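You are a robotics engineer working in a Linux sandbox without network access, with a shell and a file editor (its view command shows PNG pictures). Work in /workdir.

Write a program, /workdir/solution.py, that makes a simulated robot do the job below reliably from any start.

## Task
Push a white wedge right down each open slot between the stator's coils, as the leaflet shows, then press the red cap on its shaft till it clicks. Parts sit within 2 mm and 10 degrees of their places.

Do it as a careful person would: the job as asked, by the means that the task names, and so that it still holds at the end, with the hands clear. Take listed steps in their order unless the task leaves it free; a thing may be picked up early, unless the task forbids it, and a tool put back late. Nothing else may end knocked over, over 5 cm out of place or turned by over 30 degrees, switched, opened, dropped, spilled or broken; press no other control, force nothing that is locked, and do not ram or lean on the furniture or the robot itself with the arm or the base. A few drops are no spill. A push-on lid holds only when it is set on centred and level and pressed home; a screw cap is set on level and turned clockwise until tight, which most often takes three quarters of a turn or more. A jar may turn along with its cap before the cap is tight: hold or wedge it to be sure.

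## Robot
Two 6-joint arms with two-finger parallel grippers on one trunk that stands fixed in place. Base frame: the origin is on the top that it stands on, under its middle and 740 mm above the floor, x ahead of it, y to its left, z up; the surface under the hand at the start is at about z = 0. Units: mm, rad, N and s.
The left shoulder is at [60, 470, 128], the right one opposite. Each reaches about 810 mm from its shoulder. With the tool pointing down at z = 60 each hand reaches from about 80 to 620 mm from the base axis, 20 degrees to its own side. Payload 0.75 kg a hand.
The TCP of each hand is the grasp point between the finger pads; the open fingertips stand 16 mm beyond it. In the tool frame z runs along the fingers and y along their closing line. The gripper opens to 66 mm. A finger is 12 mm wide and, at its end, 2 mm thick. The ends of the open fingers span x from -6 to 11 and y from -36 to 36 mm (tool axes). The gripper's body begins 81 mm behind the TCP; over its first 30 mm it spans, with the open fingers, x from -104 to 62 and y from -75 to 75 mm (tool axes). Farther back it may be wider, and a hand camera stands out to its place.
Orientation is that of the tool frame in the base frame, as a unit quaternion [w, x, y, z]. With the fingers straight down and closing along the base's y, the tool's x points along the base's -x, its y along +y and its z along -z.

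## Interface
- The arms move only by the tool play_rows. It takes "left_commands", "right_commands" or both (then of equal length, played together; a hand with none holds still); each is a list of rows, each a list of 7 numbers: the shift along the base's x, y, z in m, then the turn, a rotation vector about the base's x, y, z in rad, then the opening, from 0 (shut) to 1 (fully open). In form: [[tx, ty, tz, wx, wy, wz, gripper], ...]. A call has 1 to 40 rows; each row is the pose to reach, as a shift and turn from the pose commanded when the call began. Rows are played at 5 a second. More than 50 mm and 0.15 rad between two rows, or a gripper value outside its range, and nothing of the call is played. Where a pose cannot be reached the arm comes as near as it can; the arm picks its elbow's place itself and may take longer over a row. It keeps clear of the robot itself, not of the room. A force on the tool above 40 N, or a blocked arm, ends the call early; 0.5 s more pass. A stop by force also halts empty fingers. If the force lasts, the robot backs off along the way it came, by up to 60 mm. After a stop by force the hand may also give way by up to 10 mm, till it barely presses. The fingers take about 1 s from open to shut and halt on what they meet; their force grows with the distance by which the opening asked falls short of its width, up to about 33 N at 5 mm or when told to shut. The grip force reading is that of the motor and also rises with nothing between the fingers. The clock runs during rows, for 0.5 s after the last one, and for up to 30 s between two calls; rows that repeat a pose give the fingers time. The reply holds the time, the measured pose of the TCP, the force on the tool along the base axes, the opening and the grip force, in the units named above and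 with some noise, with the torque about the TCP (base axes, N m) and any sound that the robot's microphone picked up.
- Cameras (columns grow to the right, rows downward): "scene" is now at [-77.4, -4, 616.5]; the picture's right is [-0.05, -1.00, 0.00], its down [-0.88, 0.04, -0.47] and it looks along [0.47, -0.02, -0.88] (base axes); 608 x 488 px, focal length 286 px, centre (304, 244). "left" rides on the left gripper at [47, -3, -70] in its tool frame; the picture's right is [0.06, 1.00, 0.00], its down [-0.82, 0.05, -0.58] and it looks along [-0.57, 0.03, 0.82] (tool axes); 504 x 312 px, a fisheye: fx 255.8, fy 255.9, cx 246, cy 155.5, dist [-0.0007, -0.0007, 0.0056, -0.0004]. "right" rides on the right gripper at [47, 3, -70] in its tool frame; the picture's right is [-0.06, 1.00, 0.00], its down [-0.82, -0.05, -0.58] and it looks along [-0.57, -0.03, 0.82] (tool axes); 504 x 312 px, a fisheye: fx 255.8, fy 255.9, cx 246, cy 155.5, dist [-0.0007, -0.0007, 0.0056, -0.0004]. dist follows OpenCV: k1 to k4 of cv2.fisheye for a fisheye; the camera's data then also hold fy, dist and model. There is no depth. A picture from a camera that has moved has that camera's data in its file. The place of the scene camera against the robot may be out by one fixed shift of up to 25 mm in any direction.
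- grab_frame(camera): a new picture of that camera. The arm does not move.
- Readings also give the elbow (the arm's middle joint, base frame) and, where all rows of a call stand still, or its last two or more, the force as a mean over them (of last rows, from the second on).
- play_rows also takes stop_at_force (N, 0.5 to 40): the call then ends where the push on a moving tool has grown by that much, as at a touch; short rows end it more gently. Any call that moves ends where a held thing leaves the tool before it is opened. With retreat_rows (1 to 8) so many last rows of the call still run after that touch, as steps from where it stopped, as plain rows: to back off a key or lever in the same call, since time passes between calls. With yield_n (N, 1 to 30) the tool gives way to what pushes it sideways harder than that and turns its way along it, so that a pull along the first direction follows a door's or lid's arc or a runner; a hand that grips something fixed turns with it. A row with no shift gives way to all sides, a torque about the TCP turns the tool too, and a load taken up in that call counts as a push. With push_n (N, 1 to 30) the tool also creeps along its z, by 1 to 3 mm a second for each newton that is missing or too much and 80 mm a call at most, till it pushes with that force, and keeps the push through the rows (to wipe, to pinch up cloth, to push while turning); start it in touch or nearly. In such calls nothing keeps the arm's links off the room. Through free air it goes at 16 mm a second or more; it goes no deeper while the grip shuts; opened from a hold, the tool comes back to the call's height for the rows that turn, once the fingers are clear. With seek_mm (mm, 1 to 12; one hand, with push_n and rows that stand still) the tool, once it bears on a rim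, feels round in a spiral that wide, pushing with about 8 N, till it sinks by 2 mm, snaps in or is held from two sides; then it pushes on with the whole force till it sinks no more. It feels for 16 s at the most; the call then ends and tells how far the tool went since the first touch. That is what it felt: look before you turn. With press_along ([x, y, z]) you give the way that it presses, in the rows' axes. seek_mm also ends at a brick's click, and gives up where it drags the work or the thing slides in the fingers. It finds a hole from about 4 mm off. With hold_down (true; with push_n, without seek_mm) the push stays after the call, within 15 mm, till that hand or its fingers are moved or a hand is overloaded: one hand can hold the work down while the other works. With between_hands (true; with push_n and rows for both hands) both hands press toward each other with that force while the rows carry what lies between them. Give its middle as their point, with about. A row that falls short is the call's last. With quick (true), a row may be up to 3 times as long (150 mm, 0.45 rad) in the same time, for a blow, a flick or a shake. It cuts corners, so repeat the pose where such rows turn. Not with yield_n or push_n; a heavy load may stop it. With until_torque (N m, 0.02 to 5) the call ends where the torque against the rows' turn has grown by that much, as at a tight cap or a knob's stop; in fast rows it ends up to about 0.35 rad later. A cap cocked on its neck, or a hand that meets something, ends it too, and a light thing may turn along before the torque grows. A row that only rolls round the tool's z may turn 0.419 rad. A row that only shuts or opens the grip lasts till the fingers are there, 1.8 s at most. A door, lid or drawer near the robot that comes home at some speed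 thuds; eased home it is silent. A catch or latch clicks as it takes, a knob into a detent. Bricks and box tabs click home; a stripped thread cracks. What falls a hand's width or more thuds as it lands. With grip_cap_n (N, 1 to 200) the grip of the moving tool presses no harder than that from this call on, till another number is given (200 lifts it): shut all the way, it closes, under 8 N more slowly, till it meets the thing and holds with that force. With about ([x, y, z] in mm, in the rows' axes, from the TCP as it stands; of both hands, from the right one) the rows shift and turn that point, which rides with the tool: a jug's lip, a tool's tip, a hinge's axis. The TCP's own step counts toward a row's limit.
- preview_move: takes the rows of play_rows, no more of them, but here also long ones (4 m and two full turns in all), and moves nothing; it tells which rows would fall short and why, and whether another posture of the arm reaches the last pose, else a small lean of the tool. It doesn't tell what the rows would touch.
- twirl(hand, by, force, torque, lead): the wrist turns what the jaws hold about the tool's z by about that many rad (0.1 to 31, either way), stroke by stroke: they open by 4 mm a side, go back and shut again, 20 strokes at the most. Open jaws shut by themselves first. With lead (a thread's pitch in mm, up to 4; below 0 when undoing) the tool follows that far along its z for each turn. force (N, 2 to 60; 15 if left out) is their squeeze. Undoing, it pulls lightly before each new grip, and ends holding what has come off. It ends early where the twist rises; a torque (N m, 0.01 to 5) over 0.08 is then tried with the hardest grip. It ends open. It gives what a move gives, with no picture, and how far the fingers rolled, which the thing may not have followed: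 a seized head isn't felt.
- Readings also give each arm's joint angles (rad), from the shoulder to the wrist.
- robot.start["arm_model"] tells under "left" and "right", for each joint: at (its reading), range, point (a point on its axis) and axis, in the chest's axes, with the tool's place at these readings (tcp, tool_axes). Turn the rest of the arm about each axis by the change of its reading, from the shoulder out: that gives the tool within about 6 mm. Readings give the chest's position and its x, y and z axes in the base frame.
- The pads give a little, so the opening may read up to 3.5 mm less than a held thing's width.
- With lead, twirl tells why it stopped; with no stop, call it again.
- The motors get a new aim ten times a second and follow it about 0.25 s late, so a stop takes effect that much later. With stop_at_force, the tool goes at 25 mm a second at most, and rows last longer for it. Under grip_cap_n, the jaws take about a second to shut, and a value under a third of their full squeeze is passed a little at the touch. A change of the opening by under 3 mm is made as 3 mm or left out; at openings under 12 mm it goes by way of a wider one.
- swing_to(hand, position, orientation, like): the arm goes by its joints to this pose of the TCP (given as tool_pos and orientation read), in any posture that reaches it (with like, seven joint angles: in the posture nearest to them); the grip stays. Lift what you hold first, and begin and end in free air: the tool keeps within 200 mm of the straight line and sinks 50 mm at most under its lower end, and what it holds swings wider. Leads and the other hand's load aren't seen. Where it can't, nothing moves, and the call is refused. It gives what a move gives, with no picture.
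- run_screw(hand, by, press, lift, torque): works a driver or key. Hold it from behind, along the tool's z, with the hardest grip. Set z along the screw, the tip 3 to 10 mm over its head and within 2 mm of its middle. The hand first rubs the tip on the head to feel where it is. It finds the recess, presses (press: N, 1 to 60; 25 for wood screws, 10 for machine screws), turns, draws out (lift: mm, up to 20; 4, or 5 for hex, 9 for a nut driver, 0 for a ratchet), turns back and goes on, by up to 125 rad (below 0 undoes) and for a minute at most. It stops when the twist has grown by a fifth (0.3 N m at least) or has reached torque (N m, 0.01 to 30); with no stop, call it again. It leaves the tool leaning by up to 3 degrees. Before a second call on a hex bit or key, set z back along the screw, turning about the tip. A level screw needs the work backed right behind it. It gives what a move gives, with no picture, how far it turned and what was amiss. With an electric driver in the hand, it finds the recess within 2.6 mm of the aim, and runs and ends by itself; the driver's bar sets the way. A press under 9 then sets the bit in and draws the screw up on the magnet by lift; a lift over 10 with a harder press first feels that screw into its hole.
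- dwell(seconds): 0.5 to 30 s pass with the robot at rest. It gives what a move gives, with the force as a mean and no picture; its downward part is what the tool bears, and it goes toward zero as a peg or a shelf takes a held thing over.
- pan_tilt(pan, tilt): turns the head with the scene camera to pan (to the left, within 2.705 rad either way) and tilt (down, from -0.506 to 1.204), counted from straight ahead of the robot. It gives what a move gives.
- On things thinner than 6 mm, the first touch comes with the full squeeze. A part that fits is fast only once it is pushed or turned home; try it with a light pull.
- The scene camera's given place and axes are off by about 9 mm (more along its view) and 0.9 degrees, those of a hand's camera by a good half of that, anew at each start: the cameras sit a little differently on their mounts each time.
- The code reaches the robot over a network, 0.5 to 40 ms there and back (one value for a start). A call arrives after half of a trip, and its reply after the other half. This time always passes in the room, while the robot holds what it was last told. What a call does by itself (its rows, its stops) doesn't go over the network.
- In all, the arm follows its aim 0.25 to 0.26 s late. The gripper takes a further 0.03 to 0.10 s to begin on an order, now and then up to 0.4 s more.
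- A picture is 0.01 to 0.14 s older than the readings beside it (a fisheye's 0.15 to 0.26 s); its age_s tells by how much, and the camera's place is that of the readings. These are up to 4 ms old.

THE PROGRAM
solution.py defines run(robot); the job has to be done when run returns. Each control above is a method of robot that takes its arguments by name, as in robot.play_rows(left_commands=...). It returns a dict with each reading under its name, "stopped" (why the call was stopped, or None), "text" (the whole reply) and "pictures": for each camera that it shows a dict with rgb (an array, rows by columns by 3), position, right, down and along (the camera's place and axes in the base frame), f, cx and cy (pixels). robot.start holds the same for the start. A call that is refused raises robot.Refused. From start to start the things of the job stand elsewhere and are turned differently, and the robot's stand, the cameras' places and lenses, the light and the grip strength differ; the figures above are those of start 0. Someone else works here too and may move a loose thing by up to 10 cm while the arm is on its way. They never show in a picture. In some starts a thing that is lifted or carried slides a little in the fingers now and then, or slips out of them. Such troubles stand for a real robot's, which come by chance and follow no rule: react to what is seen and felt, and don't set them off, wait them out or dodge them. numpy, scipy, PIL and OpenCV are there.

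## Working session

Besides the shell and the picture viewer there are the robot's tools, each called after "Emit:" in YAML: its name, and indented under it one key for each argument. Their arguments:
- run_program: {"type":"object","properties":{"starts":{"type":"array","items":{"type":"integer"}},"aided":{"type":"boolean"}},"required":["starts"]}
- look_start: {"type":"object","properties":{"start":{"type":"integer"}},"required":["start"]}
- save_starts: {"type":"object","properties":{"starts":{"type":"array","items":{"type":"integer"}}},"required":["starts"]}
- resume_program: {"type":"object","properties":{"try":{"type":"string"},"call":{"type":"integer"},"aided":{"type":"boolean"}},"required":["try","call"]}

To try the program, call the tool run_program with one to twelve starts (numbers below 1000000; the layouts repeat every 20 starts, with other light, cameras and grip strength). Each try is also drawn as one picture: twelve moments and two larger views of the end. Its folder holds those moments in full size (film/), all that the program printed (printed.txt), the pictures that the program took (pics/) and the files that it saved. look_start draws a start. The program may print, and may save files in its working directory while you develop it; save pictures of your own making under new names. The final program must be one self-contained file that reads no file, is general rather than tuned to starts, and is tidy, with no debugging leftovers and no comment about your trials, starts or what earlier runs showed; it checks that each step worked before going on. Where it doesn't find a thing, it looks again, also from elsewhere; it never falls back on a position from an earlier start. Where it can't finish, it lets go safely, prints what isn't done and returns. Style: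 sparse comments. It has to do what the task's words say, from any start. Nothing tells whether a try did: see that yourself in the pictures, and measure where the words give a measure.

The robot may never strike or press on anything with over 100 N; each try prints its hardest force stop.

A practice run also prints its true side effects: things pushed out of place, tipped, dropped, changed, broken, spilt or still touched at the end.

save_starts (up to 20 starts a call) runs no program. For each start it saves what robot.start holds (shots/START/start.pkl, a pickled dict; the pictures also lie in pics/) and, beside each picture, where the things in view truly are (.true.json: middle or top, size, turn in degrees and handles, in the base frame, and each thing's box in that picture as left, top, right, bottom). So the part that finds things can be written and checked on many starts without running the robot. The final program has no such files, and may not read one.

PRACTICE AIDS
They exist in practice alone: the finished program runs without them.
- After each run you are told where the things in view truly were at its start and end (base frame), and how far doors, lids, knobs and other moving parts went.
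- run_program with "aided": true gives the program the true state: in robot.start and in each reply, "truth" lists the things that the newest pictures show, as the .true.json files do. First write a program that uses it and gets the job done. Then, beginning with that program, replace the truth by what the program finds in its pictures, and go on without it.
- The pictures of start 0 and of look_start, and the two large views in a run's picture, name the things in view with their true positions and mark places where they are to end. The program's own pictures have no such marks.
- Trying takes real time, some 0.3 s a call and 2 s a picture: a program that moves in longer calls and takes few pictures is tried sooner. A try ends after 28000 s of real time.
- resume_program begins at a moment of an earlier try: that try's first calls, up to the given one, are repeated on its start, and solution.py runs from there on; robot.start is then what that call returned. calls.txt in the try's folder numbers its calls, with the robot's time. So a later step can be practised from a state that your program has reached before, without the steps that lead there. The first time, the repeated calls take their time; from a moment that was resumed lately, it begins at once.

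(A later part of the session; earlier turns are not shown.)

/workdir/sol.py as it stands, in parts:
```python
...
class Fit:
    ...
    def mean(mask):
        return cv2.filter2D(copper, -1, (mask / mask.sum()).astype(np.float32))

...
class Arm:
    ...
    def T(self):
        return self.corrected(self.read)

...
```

```bash
cd /workdir && cat p1.py
```

```text
"""Wedges the open slots of a stator, then presses the cap onto its shaft. Units: mm, rad."""
import cv2
import numpy as np
from scipy import ndimage as ndi
from scipy.spatial.transform import Rotation

# Stator frame: origin in the middle of the core's top face, slot k at the angle k * PITCH.
PITCH = np.pi / 8
CORE_Z = 109.3
SLOT_R = 47.8
COIL_TOP, SEATED = 6.3, 6.8
SHAFT_TOP = 28.5
WEDGE_LENGTH = 31.0
WEDGE_FOOT = 6.0
POCKETS = (-100, -60, -20, 20, 60, 100)
CAP_R, CAP_HEIGHT, CAP_BORE_DEPTH = 10.5, 24.0, 19.8
# Tool frame: the fingertips end at TIP_Z and span x from TIP_FAR to TIP_NEAR, the camera's side.
TIP_Z, TIP_FAR, TIP_NEAR = 16.0, -1.35, 8.52
PAD_X = (TIP_FAR + TIP_NEAR) / 2
FULL_GAP = 66.0
WEDGE_GRIP, CAP_GRIP = 20.5, 13.0
WEDGED = .55
DOWN = np.diag([-1.0, 1.0, -1.0])
TRAVEL_Z = 200.0


class Stuck(Exception):
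    pass


# ---------------------------------------------------------------- geometry

def rot(w):
    return Rotation.from_rotvec(w).as_matrix()


def rotvec(R):
    return Rotation.from_matrix(R).as_rotvec()


def ry(a):
    return rot([0, a, 0])


def rz(a):
    return rot([0, 0, a])


def pose(R=np.eye(3), t=(0, 0, 0)):
    T = np.eye(4)
    T[:3, :3], T[:3, 3] = R, t
    return T


def shift(x=0, y=0, z=0):
    return pose(t=(x, y, z))


def at_height(T, z):
    return shift(z=z - T[2, 3]) @ T


def inv(T):
    return pose(T[:3, :3].T, -T[:3, :3].T @ T[:3, 3])


def apply(T, X):
    return np.asarray(X, float) @ T[:3, :3].T + T[:3, 3]


def twist(T, x):
    return T @ pose(rot(x[:3]), x[3:6])


def offset(A, B):
    D = inv(A) @ B
    return np.r_[rotvec(D[:3, :3]), D[:3, 3]]


def polar(r, a, z=0.0):
    r, a, z = np.broadcast_arrays(r, a, z)
    return np.stack([r * np.cos(a), r * np.sin(a), z], -1).astype(float)


def norm(v):
    return np.linalg.norm(v, axis=-1)


def unit(v):
    return v / (norm(v)[..., None] + 1e-12)


def bearing(v):
    return np.arctan2(v[1], v[0])


def wrap(a, period=2 * np.pi):
    return (a + period / 2) % period - period / 2


def levelled(T, z):
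    return pose(rz(bearing(T[:, 0])), [T[0, 3], T[1, 3], z])


def prism(*sections):
    """Corners of a solid given by its rectangular sections (half length, half width, height)."""
    return np.array([(i * x, j * y, z) for x, y, z in sections for i in (-1, 1) for j in (-1, 1)], float)


# ---------------------------------------------------------------- pictures

class View:
    def __init__(self, pic):
        self.rgb = np.asarray(pic['rgb'], np.float32)
        self.grey = self.rgb.mean(2)
        self.free = np.ones_like(self.grey)
        axes = np.array([pic['right'], pic['down'], pic['along']], float).T
        self.cam = pose(Rotation.from_matrix(axes).as_matrix(), pic['position'])
        self.f = np.array([pic['f'], pic.get('fy', pic['f'])])
        self.c = np.array([pic['cx'], pic['cy']]) - .5
        self.k = pic['dist'] if pic.get('model') == 'fisheye' else None

    def bend(self, a):
        return a * np.polyval([*self.k[::-1], 1], a * a)

    def project(self, T, X):
        c = apply(T, X)
        if self.k is None:
            return self.c + self.f * c[..., :2] / np.maximum(c[..., 2:], 1)
        r = norm(c[..., :2]) + 1e-9
        return self.c + self.f * c[..., :2] * (self.bend(np.arctan2(r, c[..., 2])) / r)[..., None]

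    def shows(self, uv, margin=3):
        inside = np.all((uv > margin) & (uv < np.array(self.grey.shape[::-1]) - 1 - margin), -1)
        return inside & (sample(self.free, uv) > .99)

    def plan(self, centre, half, cell):
        """The picture laid onto the level plane through centre: colours, places and what shows."""
        g = np.arange(-half, half + cell / 2, cell)
        X = np.stack([*np.meshgrid(g, g), np.zeros((len(g), len(g)))], -1) + centre
        uv = self.project(inv(self.cam), X)
        seen = self.shows(uv, 1)
        return sample(self.rgb, uv) * seen[..., None], X, seen


def sample(img, uv, mode=cv2.INTER_LINEAR):
    grid = uv.astype(np.float32).reshape(-1, uv.shape[-2], 2)
    return cv2.remap(img, grid, None, mode, borderMode=cv2.BORDER_REPLICATE).reshape(uv.shape[:-1] + img.shape[2:])


def warmth(rgb):
    return (rgb[..., 0] - rgb[..., 2]) / (rgb[..., 0] + 15)


def redness(rgb):
    return (rgb[..., 0] - rgb[..., 1]) / (rgb[..., 0] + 15)


def hue(rgb):
    """0 for red, about 0.3 for the holders' orange, 0.5 for copper."""
    return (rgb[..., 1] - rgb[..., 2]) / np.maximum(rgb[..., 0] - rgb[..., 2], 1)


def blobs(mask, least, most=np.inf):
    _, labels, stats, _ = cv2.connectedComponentsWithStats(mask.astype(np.uint8))
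    return [labels == j for j in 1 + np.flatnonzero((stats[1:, 4] > least) & (stats[1:, 4] < most))]


# ---------------------------------------------------------------- fitting shapes to edges

def slope(profiles, order=1, sigma=1.3):
    return ndi.gaussian_filter1d(profiles, sigma, 1, order=order) * 2


def brighter(profiles):
    return slope(profiles.mean(2))


def less_orange(profiles):
    return slope(profiles[..., 2] - profiles[..., 0]) * .7


def any_step(profiles):
    return norm(slope(profiles)) * .8


def end_of_red(profiles):
    r, g, b = np.moveaxis((profiles + 2) / (profiles + 2).sum(2, keepdims=True), 2, 0)
    red = (r > .48) & (g - b < .08)
    tint = np.median((g - b)[red]) if red.any() else 0
    red = np.clip((r - .42) / .08, 0, 1) * np.clip((tint + .08 - g + b) / .04, 0, 1)
    return any_step(profiles) * np.roll(red, 5, 1) * (1 - np.roll(red, -5, 1))


def normals(view, T, P, D):
    uv = view.project(T, P)
    return uv, unit((view.project(T, P + .1 * D) - uv)[..., ::-1] * [-1, 1])


def outline(T, corners, step):
    """Points and directions along the silhouette of a convex solid, about step pixels apart."""
    rays = unit(apply(T, corners))
    z = unit(rays.mean(0))
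    x = unit(np.cross([0, 1, 0], z))
    flat = np.c_[rays @ x, rays @ np.cross(z, x)] / np.maximum(rays @ z, .01)[:, None]
    ring = cv2.convexHull(flat.astype(np.float32), returnPoints=False)[::-1, 0]
    P, D = [], []
    for i, j in zip(ring, np.roll(ring, -1)):
        n = max(1, int(norm(rays[i] - rays[j]) * 256 / step))
        P.append(corners[i] + np.outer((np.arange(n) + .5) / n, corners[j] - corners[i]))
        D.append(np.tile(unit(corners[j] - corners[i]), (n, 1)))
    return np.concatenate(P), np.concatenate(D)


def find_edges(view, uv, across, reach, response):
    s = np.arange(-reach - 3, reach + 3.01, .5)
    profiles = sample(view.rgb, uv[:, None] + s[:, None] * across[:, None], cv2.INTER_CUBIC)
    strength = response(profiles)[:, 6:-6] / (profiles.max((1, 2))[:, None] + 25)
    s = s[6:-6]
    i = np.clip(np.argmax(strength * np.exp(-.5 * (s / reach) ** 2), 1), 1, len(s) - 2)
    a, b, c = (strength[np.arange(len(i)), i + d] for d in (-1, 0, 1))
    where = s[i] + .5 * np.clip(.5 * (a - c) / np.minimum(a - 2 * b + c, -1e-6), -1, 1)
    return where, np.clip((b - .03) / .1, 0, 1) * (b >= np.maximum(a, c))


class Fit:
    """Pose T (camera from thing) at which the model's edges lie on the picture's.

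    slack says how far the pose may be from the guess: three turns, then three shifts, in the thing's axes.
    """

    def __init__(self, view, guess, model, response, reaches, slack):
        T, slack = guess, np.r_[slack, .25]
        for reach in reaches:
            P, D = model(T)
            uv, across = normals(view, T, P, D)
            shown = view.shows(uv + 1.5 * across, 4)
            error, weight = find_edges(view, uv, across, reach, response)
            weight = weight * shown
            J = np.stack([((view.project(twist(T, d * 1e-4), P) - uv) * across).sum(1) * 1e4 for d in np.eye(6)]
                         + [np.ones(len(P))], 1)
            x, scale = np.zeros(7), max(.5, reach / 3)
            for wide in (2, 2, 1, 1, 1, 1):
                w = weight / (1 + ((error - J @ x) / (scale * wide)) ** 2) ** 2 * (2 / scale) ** 2
                x = np.linalg.solve((J.T * w) @ J + np.diag(slack ** -2.),
                                    (J.T * w) @ error - np.r_[offset(guess, T), 0] / slack ** 2)
            T = twist(T, x)
        self.T, self.points, self.shown = T, P, shown
        self.good = (weight > .2) & (abs(error - J @ x) < .7)
        self.count = int(self.good.sum())
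        self.share = self.count / max(shown.sum(), 1)


# ---------------------------------------------------------------- the fingers in their own camera

def finger_edges(gap):
    near, far = np.array([TIP_NEAR, -.05, TIP_Z]), np.array([TIP_FAR, -.05, TIP_Z])
    back = near + [0, 1.88, 0]
    edges = [(far, far + [-14.69, 4.1, -40], 16), (back + [5.99, 13.25, -30], back, 16), (near, far, 7)]
    P, D = [], []
    for side in (1, -1):
        for a, b, n in edges:
            P.append((np.linspace(a, b, n + 2)[1:-1] + [0, gap / 2, 0]) * [1, side, 1])
            D.append(np.tile(unit(b - a) * [side, 1, side], (n, 1)))
    return np.concatenate(P), np.concatenate(D)


def fit_fingers(view, told_mount, gap):
    P, D = finger_edges(gap)
    img = np.log(cv2.GaussianBlur(view.grey, (0, 0), 1.5) + 10)
    g = np.arange(-15, 16.)
    shifts = np.stack(np.meshgrid(g, g, g[::2]), -1).reshape(-1, 1, 3)
    uv, across = normals(view, inv(told_mount), P[::2] + shifts, D[::2])
    score = np.minimum(sample(img, uv + 2 * across) - sample(img, uv - 2 * across), .5).mean(1)
    guess = inv(told_mount) @ pose(t=shifts[np.argmax(score), 0])
    return Fit(view, guess, lambda T: (P, D), brighter, (5, 3, 2, 1.5), [.006] * 3 + [5] * 3)


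def finger_mask(view, mount, gap):
    rim = np.array([(TIP_FAR - 22, 6.1, -44), (TIP_FAR, 0, TIP_Z), (TIP_NEAR, 0, TIP_Z), (TIP_NEAR, 1.9, TIP_Z),
                    (TIP_NEAR + 9, 21.8, -29), (TIP_NEAR + 21, 24, -45), (TIP_NEAR + 21, 70, -45),
                    (TIP_FAR - 22, 120, -60), (TIP_FAR - 29, 8, -63)])
    rim = np.concatenate([np.linspace(a, b, 8) for a, b in zip(rim, np.roll(rim, -1, 0))]) + [0, gap / 2, 0]
    free = np.ones_like(view.grey)
    for side in (1, -1):
        cv2.fillPoly(free, [np.rint(view.project(inv(mount), rim * [1, side, 1])).astype(np.int32)], 0)
    return cv2.erode(free, np.ones((3, 3), np.uint8))


# ---------------------------------------------------------------- the stator

def stator_edges():
    hole = np.array([(51.47, -1.18, 0), (53.24, -2.66, 0), (59.55, -3.94, 0), (60.54, 0, 0),
                     (59.55, 3.94, 0), (53.24, 2.66, 0), (51.47, 1.18, 0)])
    rows = []
    for k in range(16):
        corners = hole @ rz((k + .5) * PITCH).T
        for a, b, n in zip(corners, np.roll(corners, -1, 0), (1, 4, 1, 1, 4, 1, 1)):
            rows += [(p, unit(b - a), False) for p in np.linspace(a, b, n + 2)[1:-1]]
        rows += [(polar(r, k * PITCH), polar(way, k * PITCH), True) for r, way in zip((55, 57, 59, 61), (1, -1, 1, -1))]
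    for k in range(6):
        rows += [(polar(21.5, (k + .5) * np.pi / 3) + polar(3.15, a), polar(1, a + np.pi / 2), False)
                 for a in np.arange(12) * np.pi / 6]
    return [np.array(column) for column in zip(*rows)]


STATOR_P, STATOR_D, IS_SLIT = stator_edges()
STATOR_HOLES = np.r_[polar(56, (np.arange(16) + .5) * PITCH), polar(21.5, (np.arange(6) + .5) * np.pi / 3)]


def fit_stator(view, guess, reaches=(6, 4, 2.5, 1.5), slack=(.02, .02, .03, 6, 6, 6)):
    eye = inv(guess)[:3, 3]
    keep = np.ones(len(STATOR_P), bool)
    for z in (2, 4, 6, 10, 14, 18, 22, 26, 29):
        r = norm((STATOR_P + (eye - STATOR_P) * (z / eye[2]))[:, :2])
        keep &= (r > 9) & ((z > COIL_TOP) | (abs(r - 41) > 7))

    def response(profiles):
        return np.where(IS_SLIT[keep, None], 3 * slope(profiles.mean(2), 2, 1.8), brighter(profiles))

    return Fit(view, guess, lambda T: (STATOR_P[keep], STATOR_D[keep]), response, reaches, slack)


def search_stator(view, near):
    img, X, seen = view.plan(near[:3, 3], 110, 1)
    img = cv2.GaussianBlur(img, (0, 0), .6)
    grey = img.max(2)
    closed = cv2.morphologyEx(grey, cv2.MORPH_CLOSE, cv2.getStructuringElement(cv2.MORPH_ELLIPSE, (11, 11)))
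    dark = np.minimum((closed - grey) / (closed + 15), .5) * seen
    dark = np.pad(cv2.GaussianBlur(dark, (0, 0), 1.5) - cv2.GaussianBlur(dark, (0, 0), 6), 80)
    copper = np.clip(warmth(img) * 2, 0, 1)
    r = np.hypot(*np.mgrid[-75:76, -75:76])
    found = []
    for scale in np.arange(.88, 1.15, .03):
        ring = (abs(r / scale - 41.5) < 6) - .4 * ((r / scale < 30) | (abs(r / scale - 57) < 5))
        base = cv2.filter2D(copper, -1, ring.astype(np.float32), borderType=cv2.BORDER_CONSTANT) / (scale ** 2 * 1500)
        for yaw in bearing(near[:, 0]) + np.linspace(-4, 4, 9) * PITCH / 9:
            spots = np.rint(STATOR_HOLES @ rz(yaw).T * scale).astype(int) + 80
            score = base + sum(dark[y:y + len(X), x:x + len(X)] for x, y, _ in spots)
            found.append((score.max(), scale, yaw, int(np.argmax(score))))
    fits = []
    for _, scale, yaw, i in sorted(found, reverse=True)[:5]:
        guess = inv(view.cam) @ pose(rz(yaw), X.reshape(-1, 3)[i])
        guess[:3, 3] /= scale
        fits.append(fit_stator(view, guess, (6, 4, 3, 2, 1.5), (.06, .06, .1, 20, 20, 20)))
        if fits[-1].share > .8:
            break
    return max(fits, key=lambda fit: fit.count)


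def wedge_tops(view, T):
    """For each slot, how bright the place of a seated wedge's top is against the core; nan where hidden."""
    a = np.arange(16)[:, None] * PITCH
    white = view.rgb.min(2)
    tops = [view.project(T, polar(SLOT_R + d, a + np.linspace(-.03, .03, 5), COIL_TOP)) for d in (-.6, 0, .6)]
    core = view.project(T, polar(np.tile([56, 58, 60], 2), a + np.repeat([-.065, .065], 3)))
    ratio = np.max([sample(white, uv).min(1) for uv in tops], 0) / (np.sort(sample(white, core))[:, -2] + 1)
    near_side = np.cos(a[:, 0] - bearing(inv(T)[:, 3])) > -.35
    return np.where(near_side & (view.shows(core).sum(1) > 1) & view.shows(tops[1]).all(1), ratio, np.nan)


def stator_spots(view):
    """Likely places of the ring of coils, best first."""
    img, X, _ = view.plan([250, 0, CORE_Z + 4], 360, 2)
    copper = np.clip(warmth(img) * 2, 0, 1)
    y, x = np.mgrid[-34:35, -34:35] * 2.
    r, sector = np.hypot(x, y), np.floor(np.arctan2(y, x) * 4 / np.pi) % 8

    def mean(mask):
        return cv2.filter2D(copper, -1, (mask / mask.sum()).astype(np.float32))

    arcs = np.sort([mean((abs(r - 41) < 5) & (sector == k)) for k in range(8)], 0)
    score = arcs[1:5].mean(0) - mean(r < 28) - mean(abs(r - 57) < 5)
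    spots = []
    while score.max() > .05 and len(spots) < 2:
        spots.append(X.reshape(-1, 3)[np.argmax(score)] - [0, 0, 4])
        score[norm(X - spots[-1]) < 70] = 0
    return spots


# ---------------------------------------------------------------- holders, wedges and the cap

WEDGE = prism((.75, 2.8, 0), (1.55, 3.72, 3.8), (1.55, 3.72, WEDGE_LENGTH - 3.8), (.75, 2.8, WEDGE_LENGTH))
HOLDER_PLATE = prism((29.8, 124.8, 2), (29.8, 124.8, 5.6))
FULL_POCKET = prism((1.75, 3.75, 14.7), (1.75, 3.75, 33.2), (.9, 2.75, 37))
EMPTY_POCKET = prism((2, 4, 15.5))
CAP = np.concatenate([polar(r, np.arange(32) * np.pi / 16, z)
                      for r, z in ((10, 0), (CAP_R, .7), (CAP_R, 22.5), (10, CAP_HEIGHT))])


def holder_spots(view, centre, half):
    """Pose and length of each orange bar; the pose's y runs along the bar."""
    img, X, _ = view.plan([centre[0], centre[1], 6], half, 2)
    mask = (warmth(img) > .4) & (hue(img) > .1) & (hue(img) < .75)
    spots = []
    for blob in blobs(ndi.binary_closing(mask), 1200):
        middle, (a, b), degrees = cv2.minAreaRect(X[blob][:, :2].astype(np.float32))
        if 35 < min(a, b) < 90 and 120 < max(a, b) < 290 and blob.sum() * 4 > .55 * a * b:
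            spots.append((pose(rz(np.radians(degrees + 90 * (a > b))), [*middle, 0]), max(a, b)))
    return spots


def pocket_states(view, T):
    """For each pocket that shows, whether a wedge stands in it."""
    states = {}
    for y in POCKETS:
        uv = view.project(T, [[(0, y + dy, z) for dy in (-1.5, 0, 1.5)] for z in range(21, 39, 2)])
        if view.shows(uv).all():
            beside = view.project(T, [(0, y + dy, 16) for dy in (-20, -12, 12, 20)])
            states[y] = bool(warmth(sample(view.rgb, uv)).mean(1).min() < .65 * warmth(sample(view.rgb, beside)).max())
    return states


def fit_holder(view, guess, states, reaches=(30, 20, 14, 10, 6, 4, 3, 2, 2)):
    def model(T):
        parts = [outline(T, HOLDER_PLATE, 7)]
        for y, full in states.items():
            P, D = outline(T, (FULL_POCKET if full else EMPTY_POCKET) + [0, y, 0], 2.5)
            parts.append((P, -D))
        return [np.concatenate(column) for column in zip(*parts)]

    return Fit(view, guess, model, less_orange, reaches, [.05] * 3 + [15] * 3)


def fit_wedge(view, guess, reaches, slack, up_to=WEDGE_LENGTH + 1):
    """Goes by the outline up to that height. The slack's turns are about the place where the wedge is gripped."""
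    grip = shift(z=WEDGE_GRIP + 3)

    def model(T):
        P, D = outline(T @ inv(grip), WEDGE, 1.2)
        return apply(inv(grip), P[P[:, 2] < up_to]), D[P[:, 2] < up_to]

    fit = Fit(view, guess @ grip, model, any_step, reaches, slack)
    fit.T = fit.T @ inv(grip)
    fit.points = apply(grip, fit.points)  #D
    return fit


def cap_spots(view, centre, half, cell):
    """Places of red things of the cap's size that are not printed on paper."""
    img, X, seen = view.plan([centre[0], centre[1], 13], half, cell)
    spots = []
    for blob in blobs((redness(img) > .35) & (hue(img) < .19), 150 / cell ** 2, 1300 / cell ** 2):
        away = ndi.distance_transform_edt(~blob) * cell
        ground = img[(away > 6) & (away < 18) & seen]
        if np.median(hue(img[blob])) < .14 and len(ground) and np.percentile(warmth(ground), 30) < -.03:
            spots.append(X[blob].mean(0) * [1, 1, 0])
    return spots


def fit_cap(view, guess, reaches=(10, 6, 3, 2), slack=(.02, .02, .001, 8, 8, 8), shape=CAP):
    return Fit(view, guess, lambda T: outline(T, shape, 2), end_of_red, reaches, slack)
```

```bash
cd /workdir && cat p2.py && cat build.py && cat ed.py && cat sm.py && cat dev.py
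```

```text
# ---------------------------------------------------------------- the arms

class Chain:
    def __init__(self, start, side):
        model, chest = start['arm_model'][side], np.array(start['chest position'])
        self.used = norm(np.array(model['axis'])) > .5
        self.rest = np.array(model['at'])[self.used]
        self.range = np.array(model['range'])[self.used]
        self.axis = unit(np.array(model['axis'])[self.used])
        self.point = np.array(model['point'])[self.used] + chest
        self.tool = pose(Rotation.from_matrix(np.array(model['tool_axes']).T).as_matrix(), model['tcp'] + chest)
        self.shoulder = self.point[1]
        self.wrist = apply(inv(self.tool), self.point[4])

    def frames(self, q):
        frames = [np.eye(4)]
        for p, R in zip(self.point, rot(self.axis * (q - self.rest)[:, None])):
            frames.append(frames[-1] @ pose(R, p - R @ p))
        return frames

    def forward(self, q):
        return self.frames(q)[-1] @ self.tool

    def inverse(self, goal, q):
        for _ in range(40):
            frames = self.frames(q)
            T = frames[-1] @ self.tool
            error = np.r_[goal[:3, 3] - T[:3, 3], 200 * rotvec(goal[:3, :3] @ T[:3, :3].T)]
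            if abs(error).max() < 2e-3:
                break
            axes = np.array([F[:3, :3] @ a for F, a in zip(frames, self.axis)])
            points = np.array([apply(F, p) for F, p in zip(frames, self.point)])
            J = np.c_[np.cross(axes, T[:3, 3] - points), 200 * axes]
            step = np.linalg.solve(J @ J.T + 4 * np.eye(6), J @ error)
            q = q + step * min(1, .4 / abs(step).max())
        return q

    def stretch(self, T):
        return norm(apply(T, self.wrist) - self.shoulder)


class Arm:
    """Moves in joint space so as to allow for sag and friction. Poses are those the hand's camera last confirmed."""

    MAX_STRETCH = 594.0
    LANDING_WAY = np.array([-1., 1, 1, -1, -1, -1])
    RUN_UP = np.array([14, 18, 20, 22, 24, 22]) * 1e-3

    def __init__(self, robot, side, arms):
        self.robot, self.side, self.arms = robot, side, arms
        self.chain = Chain(robot.start, side)
        self.sign = np.sign(self.chain.shoulder[1])
        self.correction = np.eye(3), np.zeros(3)
        self.bias = np.zeros(6)
        self.opening = FULL_GAP
        self.clicked = False
        self.taken_at = None
        self.update(robot.start)
        self.command, self.command_known = self.q, False
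        view = View(robot.start['pictures'][side])
        self.told_mount = inv(self.read) @ view.cam
        self.fingers = fit_fingers(view, self.told_mount, self.gap)

    def update(self, reply):
        w, x, y, z = reply[self.side + '_orientation']
        self.read = pose(Rotation.from_quat([x, y, z, w]).as_matrix(), reply[self.side + '_tool_pos'])
        self.q = self.chain.inverse(self.read, np.array(reply[self.side + '_joint angles'])[self.chain.used])
        self.gap = reply[self.side + '_finger_gap']
        self.force = np.array(reply[self.side + '_contact_force'])
        self.clicked |= any(line.startswith('heard') and ('snap' in line or 'click' in line)
                            for line in reply.get('text', '').split('\n'))

    def corrected(self, T):
        return pose(self.correction[0] @ T[:3, :3], T[:3, 3] + self.correction[1])

    def uncorrected(self, T):
        return pose(self.correction[0].T @ T[:3, :3], T[:3, 3] - self.correction[1])

    @property
    def T(self):
        return self.corrected(self.read)

    @property
    def mount(self):
        return inv(self.fingers.T)

    def anchor(self, place, seen):
        T = place @ inv(self.mount @ seen)
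        self.correction = T[:3, :3] @ self.read[:3, :3].T, T[:3, 3] - self.read[:3, 3]

    def look(self):
        view = View(self.robot.grab_frame(camera=self.side)['pictures'][self.side])
        if self.fingers.share < .7 and self.gap > 60:
            self.fingers = max(self.fingers, fit_fingers(view, self.told_mount, self.gap), key=lambda fit: fit.share)
        view.cam = self.T @ self.mount
        view.free = finger_mask(view, self.mount, self.gap)
        note(cam=view.cam, mount=self.mount, gap=self.gap, side=self.side)  #D
        return view

    def within_reach(self, goal, point=(PAD_X, 0, 36)):
        """Beyond its reach the hand leans toward the shoulder, about this point of the tool frame."""
        pivot = apply(goal, point)
        axis = polar(1, bearing(pivot - self.chain.shoulder) - np.pi / 2)
        for _ in range(6):
            R = rot(axis * max(0, self.chain.stretch(self.uncorrected(goal)) - self.MAX_STRETCH) / 240)
            goal = pose(R, pivot - R @ pivot) @ goal
        return goal

    def joints(self, goal, near=None):
        G = self.uncorrected(self.within_reach(goal))
        if near is None:
            out = bearing(G[:3, 3] - self.chain.shoulder)
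            roll = wrap(bearing(G[:, 1]) - np.pi / 2 - out)
            near = np.array([out * np.sign(self.chain.axis[0, 2]), .3, 1.3, 0, 1.5, roll * np.sign(self.chain.axis[5, 2])])
        return self.chain.inverse(G, near)

    def aim(self, q, way):
        """The command under which the joints come to q while turning in the given directions (0: at rest)."""
        d = norm((self.chain.forward(q)[:3, 3] - self.chain.shoulder)[:2])
        sag = np.array([0, np.interp(d, [200, 370, 520], [7, 20, 25]), np.interp(d, [370, 500], [5, 9]), 0, 0, 0])
        drag = np.array([1.7, np.interp(d, [200, 460], [11, 21.5]), 6, 3, 3, 3])
        return q + (way * drag - sag) * 1e-3

    def rows(self, commands):
        C = self.chain.forward(self.command)
        return {self.side + '_commands': [
            np.r_[(G - C)[:3, 3] / 1000, rotvec(G[:3, :3] @ C[:3, :3].T), self.opening / FULL_GAP].tolist()
            for G in map(self.chain.forward, commands)]}

    def can_reach(self, *goals):
        path = [self.command]
        for goal in goals:
            path.extend(np.linspace(path[-1], self.joints(goal), 4)[1:])
        try:
            text = self.robot.preview_move(**self.rows(path))['text']
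        except self.robot.Refused:
            return False
        return 'short by' not in text

    def play(self, commands, **options):
        path = [self.command]
        for q in commands:
            step = offset(self.chain.forward(path[-1]), self.chain.forward(q))
            path.extend(np.linspace(path[-1], q, 2 + int(max(norm(step[:3]) / .14, norm(step[3:]) / 47)))[1:])
        for i in range(1, len(path), 40):
            reply = self.robot.play_rows(**self.rows(path[i:i + 40]), **options)
            self.update(reply)
            self.command = path[i:i + 40][-1]
            note(T=self.T, q=self.q, qc=self.command, side=self.side)  #D
            if reply['stopped'] or 'reach' in reply['text'] or 'short' in reply['text']:
                self.command = self.q
                for arm in self.arms:
                    arm.command_known = False
                return False
        return True

    def regain_command(self):
        """A stop leaves the commanded pose unknown; a swing on the spot, in free air, sets it again."""
        if self.command_known:
            return
        q = self.aim(self.joints(shift(z=4) @ self.T, self.q), 0)
        G = self.chain.forward(q)
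        x, y, z, w = Rotation.from_matrix(G[:3, :3]).as_quat().tolist()
        like = np.zeros(7)
        like[self.chain.used] = q
        try:
            self.update(self.robot.swing_to(hand=self.side, position=G[:3, 3].tolist(), orientation=[w, x, y, z],
                                          like=like.tolist()))
        except self.robot.Refused:
            return
        self.command, self.command_known = q, True

    def move(self, *goals, pace=36):
        """Straight lines through the goals, at about pace mm a row."""
        path, clock, A = [self.q], [0], self.T
        for B in goals:
            turn = self.joints(B) - path[-1]
            spin = turn[0] * self.chain.axis[0, 2] + turn[5] * self.chain.axis[5, 2]
            rest, d = rotvec(rz(-spin) @ B[:3, :3] @ A[:3, :3].T), (B - A)[:3, 3]
            rows = max(norm(d) / pace, np.hypot(spin, norm(rest)) / .125, .01)
            n = 1 + int(rows)
            for k in np.arange(1, n + 1) / n:
                path.append(self.joints(pose(rz(spin * k) @ rot(rest * k) @ A[:3, :3], A[:3, 3] + d * k), path[-1]))
                clock.append(clock[-1] + rows / n)
            A = B
        speeds = np.r_[.5, np.ones(max(0, int(clock[-1] - .5))), .6, .3, .12, 0]
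        times = np.cumsum(speeds) / speeds.sum() * clock[-1]
        path = np.stack([np.interp(times, clock, column) for column in np.array(path).T], 1)
        way = np.clip((path[1] - self.q) / .006, -1, 1)
        commands = [self.aim(self.q, way)]
        for last, q in zip([self.q, *path], path):
            way = np.clip(way + (q - last) / .004, -1, 1)
            commands.append(self.aim(q, way))
        return self.play(commands)

    def rise(self, by):
        return self.move(shift(z=by) @ self.T, pace=8)

    def travel(self, goal, correction=None, leeway=0):
        """Up, across and down. correction is the one that holds where the hand is going."""
        for _ in range(3):
            if not self.command_known:
                if self.T[2, 3] < TRAVEL_Z - 20:
                    self.move(at_height(self.T, TRAVEL_Z))
                self.regain_command()
            self.correction = correction or self.correction
            corners = [at_height(T, TRAVEL_Z) for T in (self.T, goal) if T[2, 3] < TRAVEL_Z]
            if self.move(*corners, goal) or norm((self.T - goal)[:3, 3]) < leeway:
                return
        raise Stuck('the %s arm cannot get where it has to go' % self.side)

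    def park(self):
        goal = pose(rz(-self.sign * np.pi / 2) @ DOWN, [330, self.sign * 370, 260])
        if norm((self.T - goal)[:3, 3]) > 40:
            self.travel(goal)

    def land(self, q, gain=.3):
        """Comes down on q with every joint turning the same way each time, so that its friction repeats."""
        run_up = -self.LANDING_WAY * self.RUN_UP
        end = self.aim(q, self.LANDING_WAY) + self.bias
        self.play([self.aim(q + run_up, -self.LANDING_WAY)] * 2 + [end + k * run_up for k in (1, .6, .3, .12, 0)])
        self.bias = np.clip(self.bias + gain * np.clip(q - self.q, -.008, .008), -.012, .012)

    def relax(self):
        self.play([self.aim(self.q, 0)])

    def grip(self, opening, force=200):
        self.opening = opening
        self.play([self.command], grip_cap_n=force)

    def take_hold(self, force=200):
        self.taken_at = self.T, self.correction
        self.grip(0, force)

    def let_go(self, opening):
        self.grip(opening)
        self.taken_at = None

    def put_back(self):
        T, correction = self.taken_at
        self.travel(shift(z=30) @ T, correction)
        self.move(T, pace=6)
        self.relax()
        self.let_go(self.gap + 14)
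import sys,re
src=''.join(open(f).read() for f in ('p1.py','p2.py','p3.py'))
if sys.argv[1]=='final': src=re.sub(r'(?m)^.*#D\n','',src)
else: src+=open('dev.py').read()+'\n'.join(sys.argv[2:])+'\n'
open('solution.py','w').write(src)
open('sol.py','w').write(''.join(open(f).read() for f in ('p1.py','p2.py','p3.py','dev.py')))
def sub(f,a,b):
    s=open(f).read(); assert s.count(a)==1,(f,a,s.count(a)); open(f,'w').write(s.replace(a,b))
import sys,glob,re
import numpy as np
for d in sorted(glob.glob('runs/%s_*'%sys.argv[1]),key=lambda s:int(s.split('start')[1].split('_')[0])):
    if len(sys.argv)>2 and d.split('start')[1] not in sys.argv[2:]: continue
    try: T=open(d+'/trace.txt').read().split('\n')
    except: print(d,'no trace'); continue
    homes=[float(l.strip(' ]').split()[-1]) for l in T if ' home ' in l]
    tops=[np.array(l.split('[')[1].strip(' ]').split(),float) for l in T if ' tops ' in l]
    v=np.concatenate(tops) if tops else np.array([0,1.])
    print('==',d[5:],'homes',' '.join('%.1f'%h for h in homes),'| stages',sum(' stage ' in l for l in T),'| tops',[int((t>.55).sum()) for t in tops],v[v>.55].min(),v[v<=.55].max(initial=0))
    for l in T:
        w=l.split()
        if len(w)<3: continue
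        if 'snap' in l and 'stopped' not in l: pass
        elif w[1] not in ('SLOT','picked','miss','press','home','stator','holder','inhand','white','cap','off','in','nudge','stage','let','tops') or w[2] in ('gap','top'): print('  ',l[:150])


import pickle, sys, time
np.set_printoptions(suppress=True, precision=2, linewidth=170, legacy='1.25')
LOG = [{}]
TRACE = []
def note(**kw): LOG[-1].update({k: dict(vars(v)) if isinstance(v, Fit) else v for k, v in kw.items()})
def say(*a): TRACE.append('%d ' % (len(LOG) - 1) + ' '.join(('%.2f' % x) if isinstance(x, float) else str(x) for x in a))
class Spy:
    def __init__(s, robot): s.robot, s.start, s.Refused = robot, robot.start, robot.Refused
    def __getattr__(s, name):
        def call(**kw):
            f = sys._getframe(1); who = []
            while f and len(who) < 5: who.append(f.f_code.co_name); f = f.f_back
            try: r = getattr(s.robot, name)(**kw)
            except s.Refused as e:
                LOG.append(dict(call=name, kw=kw, who=who, refused=str(e))); say('REFUSED', name, e); raise
            LOG.append(dict(call=name, kw=kw, r=r, who=who, t=time.time()))
            odd = [l for l in r.get('text', '').split('\n') if not l.startswith(('left_', 'right_', 'left joints', 'right joints', 'every row', 'chest', 'head', 'time_s', 'stops so far'))]
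            if odd and name != 'grab_frame': say('!!', who[1:3], str(odd)[:200])
            return r
        return call
real_run = run
def run(robot):
    try: real_run(Spy(robot))
    finally:
        pickle.dump((robot.start, LOG), open('log.pkl', 'wb')); open('trace.txt', 'w').write('\n'.join(TRACE) + '\n')

def stress(arm, down):
    rng = np.random.default_rng(len(LOG))
    for b in STRESS:
        arm.move(down.above(14), pace=8)
        arm.regain_command()
        arm.move(shift(*rng.uniform(-1, 1, 2)) @ down.above(11), pace=8)
        down.press(COIL_TOP, b)
        arm.play([arm.command] * 25)
        say('stress', b, down.place(), arm.force.round(0))
STRESS = ()
```

```bash
cd /workdir && cat lg.py && cat t22.py && ls runs | tail -12 && tail -90 runs/026_start56/trace.txt
```

```text
import pickle, numpy as np, cv2
from sol import *
def load(run):
    return pickle.load(open('runs/%s/log.pkl'%run,'rb'))
def view_of(e):
    side=e['kw']['camera']; v=View(e['r']['pictures'][side])
    if 'cam' in e:
        v.cam=e['cam']; v.free=finger_mask(v,e['mount'],e['gap'])
    return v
def draw(e,s=2,fit=None,crop=None):
    v=view_of(e); im=cv2.resize(v.rgb.astype(np.uint8)[...,::-1].copy(),None,fx=s,fy=s,interpolation=cv2.INTER_CUBIC)
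    f=fit if fit is not None else e.get('fit')
    if f is not None and not isinstance(f,dict): f=vars(f)
    if f:
        uv=v.project(f['T'],f['points'])
        for p,g,sh in zip(uv,f['good'],f['shown']):
            if sh: cv2.circle(im,tuple(np.rint((p+.5)*s-.5).astype(int).tolist()),1,(0,255,0) if g else (0,0,255),-1)
    if crop: im=im[crop[1]*s:crop[3]*s,crop[0]*s:crop[2]*s]
    return im
def sheet(ims,out,cols=2):
    h=max(i.shape[0] for i in ims); w=max(i.shape[1] for i in ims)
    rows=(len(ims)+cols-1)//cols; S=np.zeros((rows*h,cols*w,3),np.uint8)
    for k,i in enumerate(ims): S[k//cols*h:k//cols*h+i.shape[0],k%cols*w:k%cols*w+i.shape[1]]=i
    cv2.imwrite(out,S)
def show(run,idx,out='pics/v.png',s=2,cols=2,crop=None):
    st,L=load(run); ims=[]
    for i in idx:
        im=draw(L[i],s,crop=crop).copy(); cv2.putText(im,str(i),(5,20),0,.7,(0,255,255),2); ims.append(im)
    sheet(ims,out,cols)
def table(run,a,b):
    st,L=load(run)
    for i in range(max(a,1),min(b,len(L))):
        e=L[i]; r=e.get('r')
        if r is None: print(i,e['call'],'refused'); continue
        side=e.get('side') or e['kw'].get('hand') or 'left'
        if side+'_tool_pos' in r: print(i,e['call'],e['who'][1:4],r['time_s'],side,np.array(r[side+'_tool_pos']),np.array(r[side+'_contact_force']).round(0),r[side+'_finger_gap'],r[side+'_finger_force'])
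        else: print(i,e['call'],e['who'][1:4])
from lg import *
import glob,sys
A=[]
for d in sorted(sum((glob.glob('runs/%s_*'%a) for a in sys.argv[1:]),[])):
    st,L=load(d[5:]); row=None
    for i,e in enumerate(L):
        if e.get('tag')=='lifted':
            g=L[i-2]; assert g['call']=='grab_frame'
            # change of the corrected height by the sight at the grip
            ch=Chain(st,e['side'])
            c0=L[i-3]['T'][:3,3]-ch.forward(L[i-3]['q'])[:3,3]; c1=L[i-1]['T'][:3,3]-ch.forward(L[i-1]['q'])[:3,3]
            guess=inv(e['mount'])@e['held']; v=view_of(e)
            f=fit_wedge(v,guess,(4,2.5,1.5),(.01,.015,.01,2,.8,4))
            row=[(c1-c0)[2],offset(guess,f.T)[5],offset(guess,e['fit']['T'])[3],g['fit']['share'],g['fit']['count']]; name=(d[5:],i); h0=e['mount']@e['fit']['T']
        if row and e['call']=='grab_frame' and e['who'][1:4]==['sight','sight','start_wedge'] and L[i-1]['who'][1]=='nudge':
            W=inv(e['fit']['T'])@inv(e['mount'])@h0
            k=round(bearing(W[:3,3])/PITCH); W=shift(x=-SLOT_R)@pose(rz(-k*PITCH))@W
            x=apply(W,[0,0,6])[0]
            A.append(row+[x]); 
            if abs(x)>.7 or abs(row[0])>1.8: print(name,np.array(A[-1]))
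            row=None
    if row: print('unfinished',name,np.array(row))
A=np.array(A); print(len(A),A.mean(0),A.std(0)); print(np.corrcoef(A.T)[-1])
X=np.c_[A[:,:3],np.ones(len(A))]; c=np.linalg.lstsq(X,A[:,-1],rcond=None)[0]; print(c,(A[:,-1]-X@c).std())
025_start49
025_start55
026_start42
026_start43
026_start45
026_start50
026_start51
026_start52
026_start54
026_start56
026_start59
026_start75
151   press 20.40 24.59 [-0.75 -0.    7.63] [-0.  1. 15.]
152   home [-0.65 -0.16  6.86]
154   white [nan nan nan nan 1.5 1.5 0.  0.2 nan nan nan nan nan nan nan nan]
154 SLOT 6 left
161 picked 60 lean 0 [ 2.14 -0.   37.07] [-0.02  0.7  -0.13 -0.12  0.2   0.02] 0.83 6.20
163   inhand [ 0.09 -0.13  0.01] 0.83
176   miss [-0.37 -0.18] 8.91
177   press 2.50 0 [-0.46  0.07  0.34] [-11.  27.  -7.]
178   stage left [-0.41  0.56] -0.28 [ 0.41 -0.1 ]
179   nudge 7.20 [-0.19  0.71 -2.17] [-9. 24. -2.]
180   nudge 2.80 [-0.15  0.5  -3.36] [-7. 17.  2.]
181   nudge 9.30 [-0.3   0.19 -6.85] [-5. 12.  8.]
182   nudge 5.80 [ -0.06   0.16 -11.84] [ 1. -6. 16.]
184   let [ -0.22   0.51 -12.02] -14.17
191   press 19.00 17.18 [ 1.05  1.01 14.24] [-9. 18.  9.]
193   press 19.00 23.18 [ 0.86 -0.08 11.53] [-2.  1. 17.]
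195   press 19.00 29.18 [1.05 0.18 7.43] [-3.  9. 15.]
196   home [1.09 0.03 6.93]
198   white [nan nan nan nan nan 1.4 1.6 0.  0.3 nan nan nan nan nan nan nan]
198 SLOT 7 left
205 picked -20 lean 4 [ 3.54  0.   36.81] [-0.2   1.79 -0.14 -0.1  -0.34 -0.07] 0.78 6.20
207   inhand [ 0.17  0.02 -0.  ] 0.70
217   miss [-0.04 -0.16] 9.88
218   press 2.50 0 [0.19 0.24 0.59] [-8. 18. -5.]
219   stage left [0.2  0.02] -0.58 [0.09 0.3 ]
220   nudge 6.90 [ 0.52 -0.27 -4.47] [-9. 21. -3.]
221   nudge 8.00 [ 0.58 -0.32 -8.16] [-4. 11.  4.]
222   nudge 4.30 [  0.25  -0.27 -11.05] [-2.  3.  8.]
224   let [  0.43  -0.21 -11.21] -13.97
229   press 19.80 17.99 [-0.15  1.2   7.34] [-8. 21.  1.]
230   home [-0.14  1.32  7.01]
232   white [nan nan nan nan nan nan 1.4 1.4 0.1 0.3 nan nan nan nan nan nan]
232 SLOT 8 left
239 picked 20 lean 12 [ 7.33 -0.   33.58] [-0.24  1.15 -0.27  0.45  0.24 -0.21] 0.74 6.20
241   inhand [-0.   -0.11  0.  ] 0.72
266   miss [0.18 0.48] 10.52
267   press 2.50 0 [1.02 0.74 1.21] [-7. 28. -8.]
268   stage left [1.02 0.65] 0.97 [-0.05 -0.23]
270   SWUNG [ 0.8  -0.13  0.01] 0.76
278   miss [-0.15  0.5 ] 11.71
279   press 2.50 0 [-0.17  1.09  9.  ] [-7. 26. -1.]
280   stage left [-0.47  0.8 ] 8.47 [0.46 0.34]
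282   inhand [ 0.16 -0.02  0.  ] 0.66
290   miss [-0.41  0.21] 8.59
291   press 2.50 0 [-0.39  0.53  8.49] [-5. 17.  2.]
292   stage left [-0.77  0.37] 8.45 [0.55 0.52]
294   inhand [ 0.23  0.01 -0.  ] 0.71
294   miss [ 0.06 -0.35] 14.68
295   press 2.50 0 [1.16 0.41 4.79] [ 2. -5.  6.]
296   stage left [1.26 0.26] 4.71 [ 0.45 -0.94]
298   inhand [ 0.23 -0.01 -0.  ] 0.82
311   miss [0.37 0.19] 9.82
312   press 2.50 0 [-0.08  0.45  9.02] [-8. 26. -2.]
313   stage left [-0.34 -0.14] 8.28 [0.43 0.5 ]
314   nudge 15.80 [-1.51  0.52  7.97] [-5. 16. 12.]
315   MISS [-1.12  0.77  8.09]
317   SWUNG [ 1.16 -0.31  0.03] 0.83
329   miss [ 0.06 -0.03] 8.19
330   press 2.50 0 [1.42 0.57 4.59] [ 1. -6.  7.]
331   stage left [1.05 0.02] 3.38 [ 0.63 -0.65]
333   inhand [-0.13  0.16 -0.  ] 0.81
333   miss [0.24 0.3 ] 14.69
334   press 2.50 0 [1.17 0.05 1.2 ] [-8. 25. -5.]
335   stage left [1.19 0.11] 0.91 [ 0.24 -0.97]
337   inhand [ 0.07  0.19 -0.01] 0.74
337   miss [ 0.14 -0.01] 10.72
338   press 2.50 0 [0.72 0.02 0.84] [-8. 29. -7.]
339   stage left [ 1.06 -0.23] 0.55 [-0.05 -1.32]
341   inhand [ 0.26  0.21 -0.  ] 0.81
341   miss [ 0.34 -0.25] 13.25
342   press 2.50 0 [-0.67 -0.12  8.05] [-8. 29. -2.]
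343   stage left [-0.59 -0.18] 7.83 [ 0.69 -0.14]
344   nudge 15.30 [-1.74  0.28  7.32] [-1.  6. 16.]
345   MISS [-1.68  0.44  7.47]
347   SWUNG [0.93 0.11 0.01] 0.87
355   miss [0.37 0.13] 10.03
356   press 2.50 0 [1.16 0.19 3.73] [-2.  7.  3.]
357   stage left [ 0.96 -0.17] 1.72 [ 0.46 -0.59]
359   SWUNG [0.93 0.16 0.01] 0.86
361   miss [-0.01  0.04] 10.54
362   press 2.50 0 [-0.2  -0.4  10.54] [-1.  3.  9.]
363   stage left [-0.53 -0.66] 8.36 [0.31 0.38]
364   nudge 15.90 [-0.73 -0.16  8.36] [-6. 19. 12.]
365   MISS [-0.77 -0.15  8.24]
367   inhand [ 0.29 -0.17 -0.  ] 0.73
370   miss [0.47 0.02] 9.56
371   press 2.50 0 [ 0.67 -0.35  9.66] [-3. 12.  5.]
372   stage left [ 0.27 -0.67] 8.22 [0.26 0.47]
373   nudge 15.70 [-0.8  -0.17  8.03] [-5. 18. 14.]
374   MISS [-0.76 -0.28  7.9 ]
```

```bash
cd /workdir && cat > t23.py <<'E'
import glob,re,sys,numpy as np
np.set_printoptions(suppress=True,precision=2,linewidth=170)
ok=[];
for d in sorted(sum((glob.glob('runs/%s_*'%a) for a in sys.argv[1:]),[])):
    try: T=open(d+'/trace.txt').read().split('\n')
    except: continue
    for i,l in enumerate(T):
        if ' stage ' in l:
            v=[float(x) for x in re.findall(r'-?\d+\.\d*',l)]
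            nxt=[t.split()[1] for t in T[i+1:i+4] if t]
            res='rej' if nxt[0]!='nudge' else 'MISS' if 'MISS' in nxt else 'ok'
            if res=='ok': ok.append(v[:3])
            if res!='ok' or v[2]>4: print(d[5:],l.split()[0],v[:3],res,[t for t in T[i+1:i+4] if 'MISS' in t])
ok=np.array(ok); print(len(ok),ok.mean(0),ok.std(0),np.percentile(ok[:,2],[0,5,50,90,95,99,100]))
E
python3 t23.py 024 025 026
```

```text
024_start23 35 [0.69, -1.2, 2.03] rej []
024_start23 79 [0.12, -0.87, -0.18] rej []
024_start23 118 [0.94, -0.8, -0.77] rej []
024_start23 126 [-1.52, -0.25, 5.69] rej []
024_start23 130 [0.57, 0.82, 1.32] rej []
024_start31 97 [-0.59, -0.82, 0.41] rej []
024_start31 182 [-1.59, -0.5, 5.71] rej []
024_start31 319 [-0.92, 0.2, -0.64] rej []
024_start35 27 [0.09, 1.09, 0.99] rej []
024_start35 77 [0.08, 0.75, 1.14] rej []
024_start35 123 [-0.31, 1.16, 1.75] rej []
024_start35 166 [1.34, -0.08, 1.18] rej []
024_start35 244 [1.23, -0.5, -0.65] rej []
024_start35 289 [0.43, -0.82, 0.5] rej []
024_start36 34 [-0.47, -1.07, 3.09] rej []
024_start36 80 [0.04, -0.83, 0.72] rej []
024_start36 137 [-0.56, -0.77, 0.01] rej []
024_start36 188 [-0.21, -0.89, -0.15] rej []
025_start41 89 [-0.39, 0.89, 1.33] rej []
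025_start41 191 [0.33, 1.16, 1.54] rej []
025_start41 262 [0.76, -0.18, 1.08] rej []
025_start41 266 [-0.83, -0.82, 4.22] rej []
025_start44 235 [0.77, 0.11, 1.06] rej []
025_start44 239 [0.3, -0.88, 2.5] rej []
025_start44 304 [-0.44, -1.01, 0.91] rej []
025_start44 372 [-1.46, 0.27, 5.85] rej []
025_start46 356 [0.26, 0.67, 1.3] MISS ['359   MISS [-1.3   1.35  0.42]']
025_start46 412 [-0.17, 1.04, 0.67] rej []
025_start46 416 [0.02, -1.12, 0.31] rej []
025_start46 420 [-1.07, 1.25, 6.08] rej []
025_start46 428 [0.79, -0.15, -0.87] rej []
025_start46 440 [0.27, -0.83, -0.86] rej []
025_start46 444 [-0.17, -0.81, 0.88] rej []
025_start47 40 [0.82, 0.36, -0.79] rej []
025_start47 66 [-0.62, -1.32, 3.06] rej []
025_start47 70 [-0.47, -1.03, 1.97] rej []
025_start47 74 [-0.05, 1.39, 1.58] rej []
025_start47 78 [-0.59, 1.25, 2.95] rej []
025_start47 257 [0.28, 0.94, 2.04] rej []
025_start47 267 [-0.53, 1.79, 4.36] rej []
025_start47 291 [0.3, 0.15, 4.31] ok []
025_start47 330 [0.36, -0.81, 2.62] rej []
025_start47 417 [-0.11, 0.91, 1.58] rej []
025_start47 461 [-0.43, 0.96, 2.43] rej []
025_start47 514 [0.15, 1.07, 0.12] rej []
025_start48 241 [0.36, -0.82, 1.19] rej []
025_start49 26 [-0.37, -0.75, 2.04] rej []
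025_start49 67 [-0.42, -0.63, 4.26] ok []
025_start49 178 [0.02, 0.86, 3.26] rej []
025_start49 184 [0.08, 0.82, 2.65] rej []
025_start49 282 [-0.34, 1.17, 1.28] rej []
025_start55 268 [0.0, 0.77, 1.48] rej []
026_start42 201 [-0.36, -0.98, 4.28] rej []
026_start42 205 [-0.32, -1.37, 3.8] rej []
026_start42 252 [0.29, -0.76, -0.09] rej []
026_start42 323 [-0.65, 1.18, 2.3] rej []
026_start42 329 [-0.34, -1.08, -0.27] rej []
026_start42 333 [-0.73, -0.95, 4.16] rej []
026_start43 31 [-0.33, -0.81, 2.2] rej []
026_start43 37 [-0.15, 1.11, -0.33] rej []
026_start43 41 [-0.3, -1.22, 3.84] rej []
026_start43 52 [0.38, 1.12, 2.53] rej []
026_start43 101 [0.49, 0.77, -0.01] rej []
026_start43 255 [-0.53, -0.76, -0.71] rej []
026_start50 124 [0.46, 1.08, 1.54] rej []
026_start50 383 [-0.4, 0.53, 4.14] ok []
026_start51 62 [0.12, -0.79, 2.61] rej []
026_start51 129 [0.93, 0.11, 1.52] rej []
026_start51 308 [-0.51, -0.99, 0.24] rej []
026_start52 183 [-0.32, 0.98, 1.72] rej []
026_start54 33 [-0.46, -0.96, 3.98] rej []
026_start54 41 [0.33, 0.98, -0.32] rej []
026_start54 45 [-0.79, -0.64, 3.96] rej []
026_start54 84 [0.23, -0.76, 1.79] rej []
026_start54 92 [0.1, 0.36, 0.67] MISS ['95   MISS [-0.49 -0.28 -2.81]']
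026_start54 361 [-0.81, -0.11, 0.4] rej []
026_start54 365 [-0.97, -0.43, 3.47] rej []
026_start54 372 [0.16, 1.05, 1.03] rej []
026_start56 33 [-0.85, -0.22, -0.6] rej []
026_start56 37 [-0.8, 0.21, 0.49] rej []
026_start56 49 [0.79, -0.64, -0.76] rej []
026_start56 268 [1.02, 0.65, 0.97] rej []
026_start56 280 [-0.47, 0.8, 8.47] rej []
026_start56 292 [-0.77, 0.37, 8.45] rej []
026_start56 296 [1.26, 0.26, 4.71] rej []
026_start56 313 [-0.34, -0.14, 8.28] MISS ['315   MISS [-1.12  0.77  8.09]']
026_start56 331 [1.05, 0.02, 3.38] rej []
026_start56 335 [1.19, 0.11, 0.91] rej []
026_start56 339 [1.06, -0.23, 0.55] rej []
026_start56 343 [-0.59, -0.18, 7.83] MISS ['345   MISS [-1.68  0.44  7.47]']
026_start56 357 [0.96, -0.17, 1.72] rej []
026_start56 363 [-0.53, -0.66, 8.36] MISS ['365   MISS [-0.77 -0.15  8.24]']
026_start56 372 [0.27, -0.67, 8.22] MISS ['374   MISS [-0.76 -0.28  7.9 ]']
026_start59 67 [-0.58, -0.87, 2.54] rej []
026_start59 232 [1.03, 0.26, 0.12] rej []
026_start59 358 [-0.64, 1.33, 3.23] rej []
026_start75 63 [-0.07, -0.88, 1.78] rej []
026_start75 75 [-0.21, 0.34, 7.77] MISS ['77   MISS [-0.39  0.43  7.83]']
026_start75 112 [-0.91, -0.28, 3.78] rej []
026_start75 392 [-0.83, -0.36, 0.07] rej []
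026_start75 406 [0.45, 0.98, 1.46] rej []
224 [-0.06  0.    0.99] [0.33 0.36 1.3 ] [-2.24 -0.88  0.83  2.86  3.42  4.11  4.31]
```

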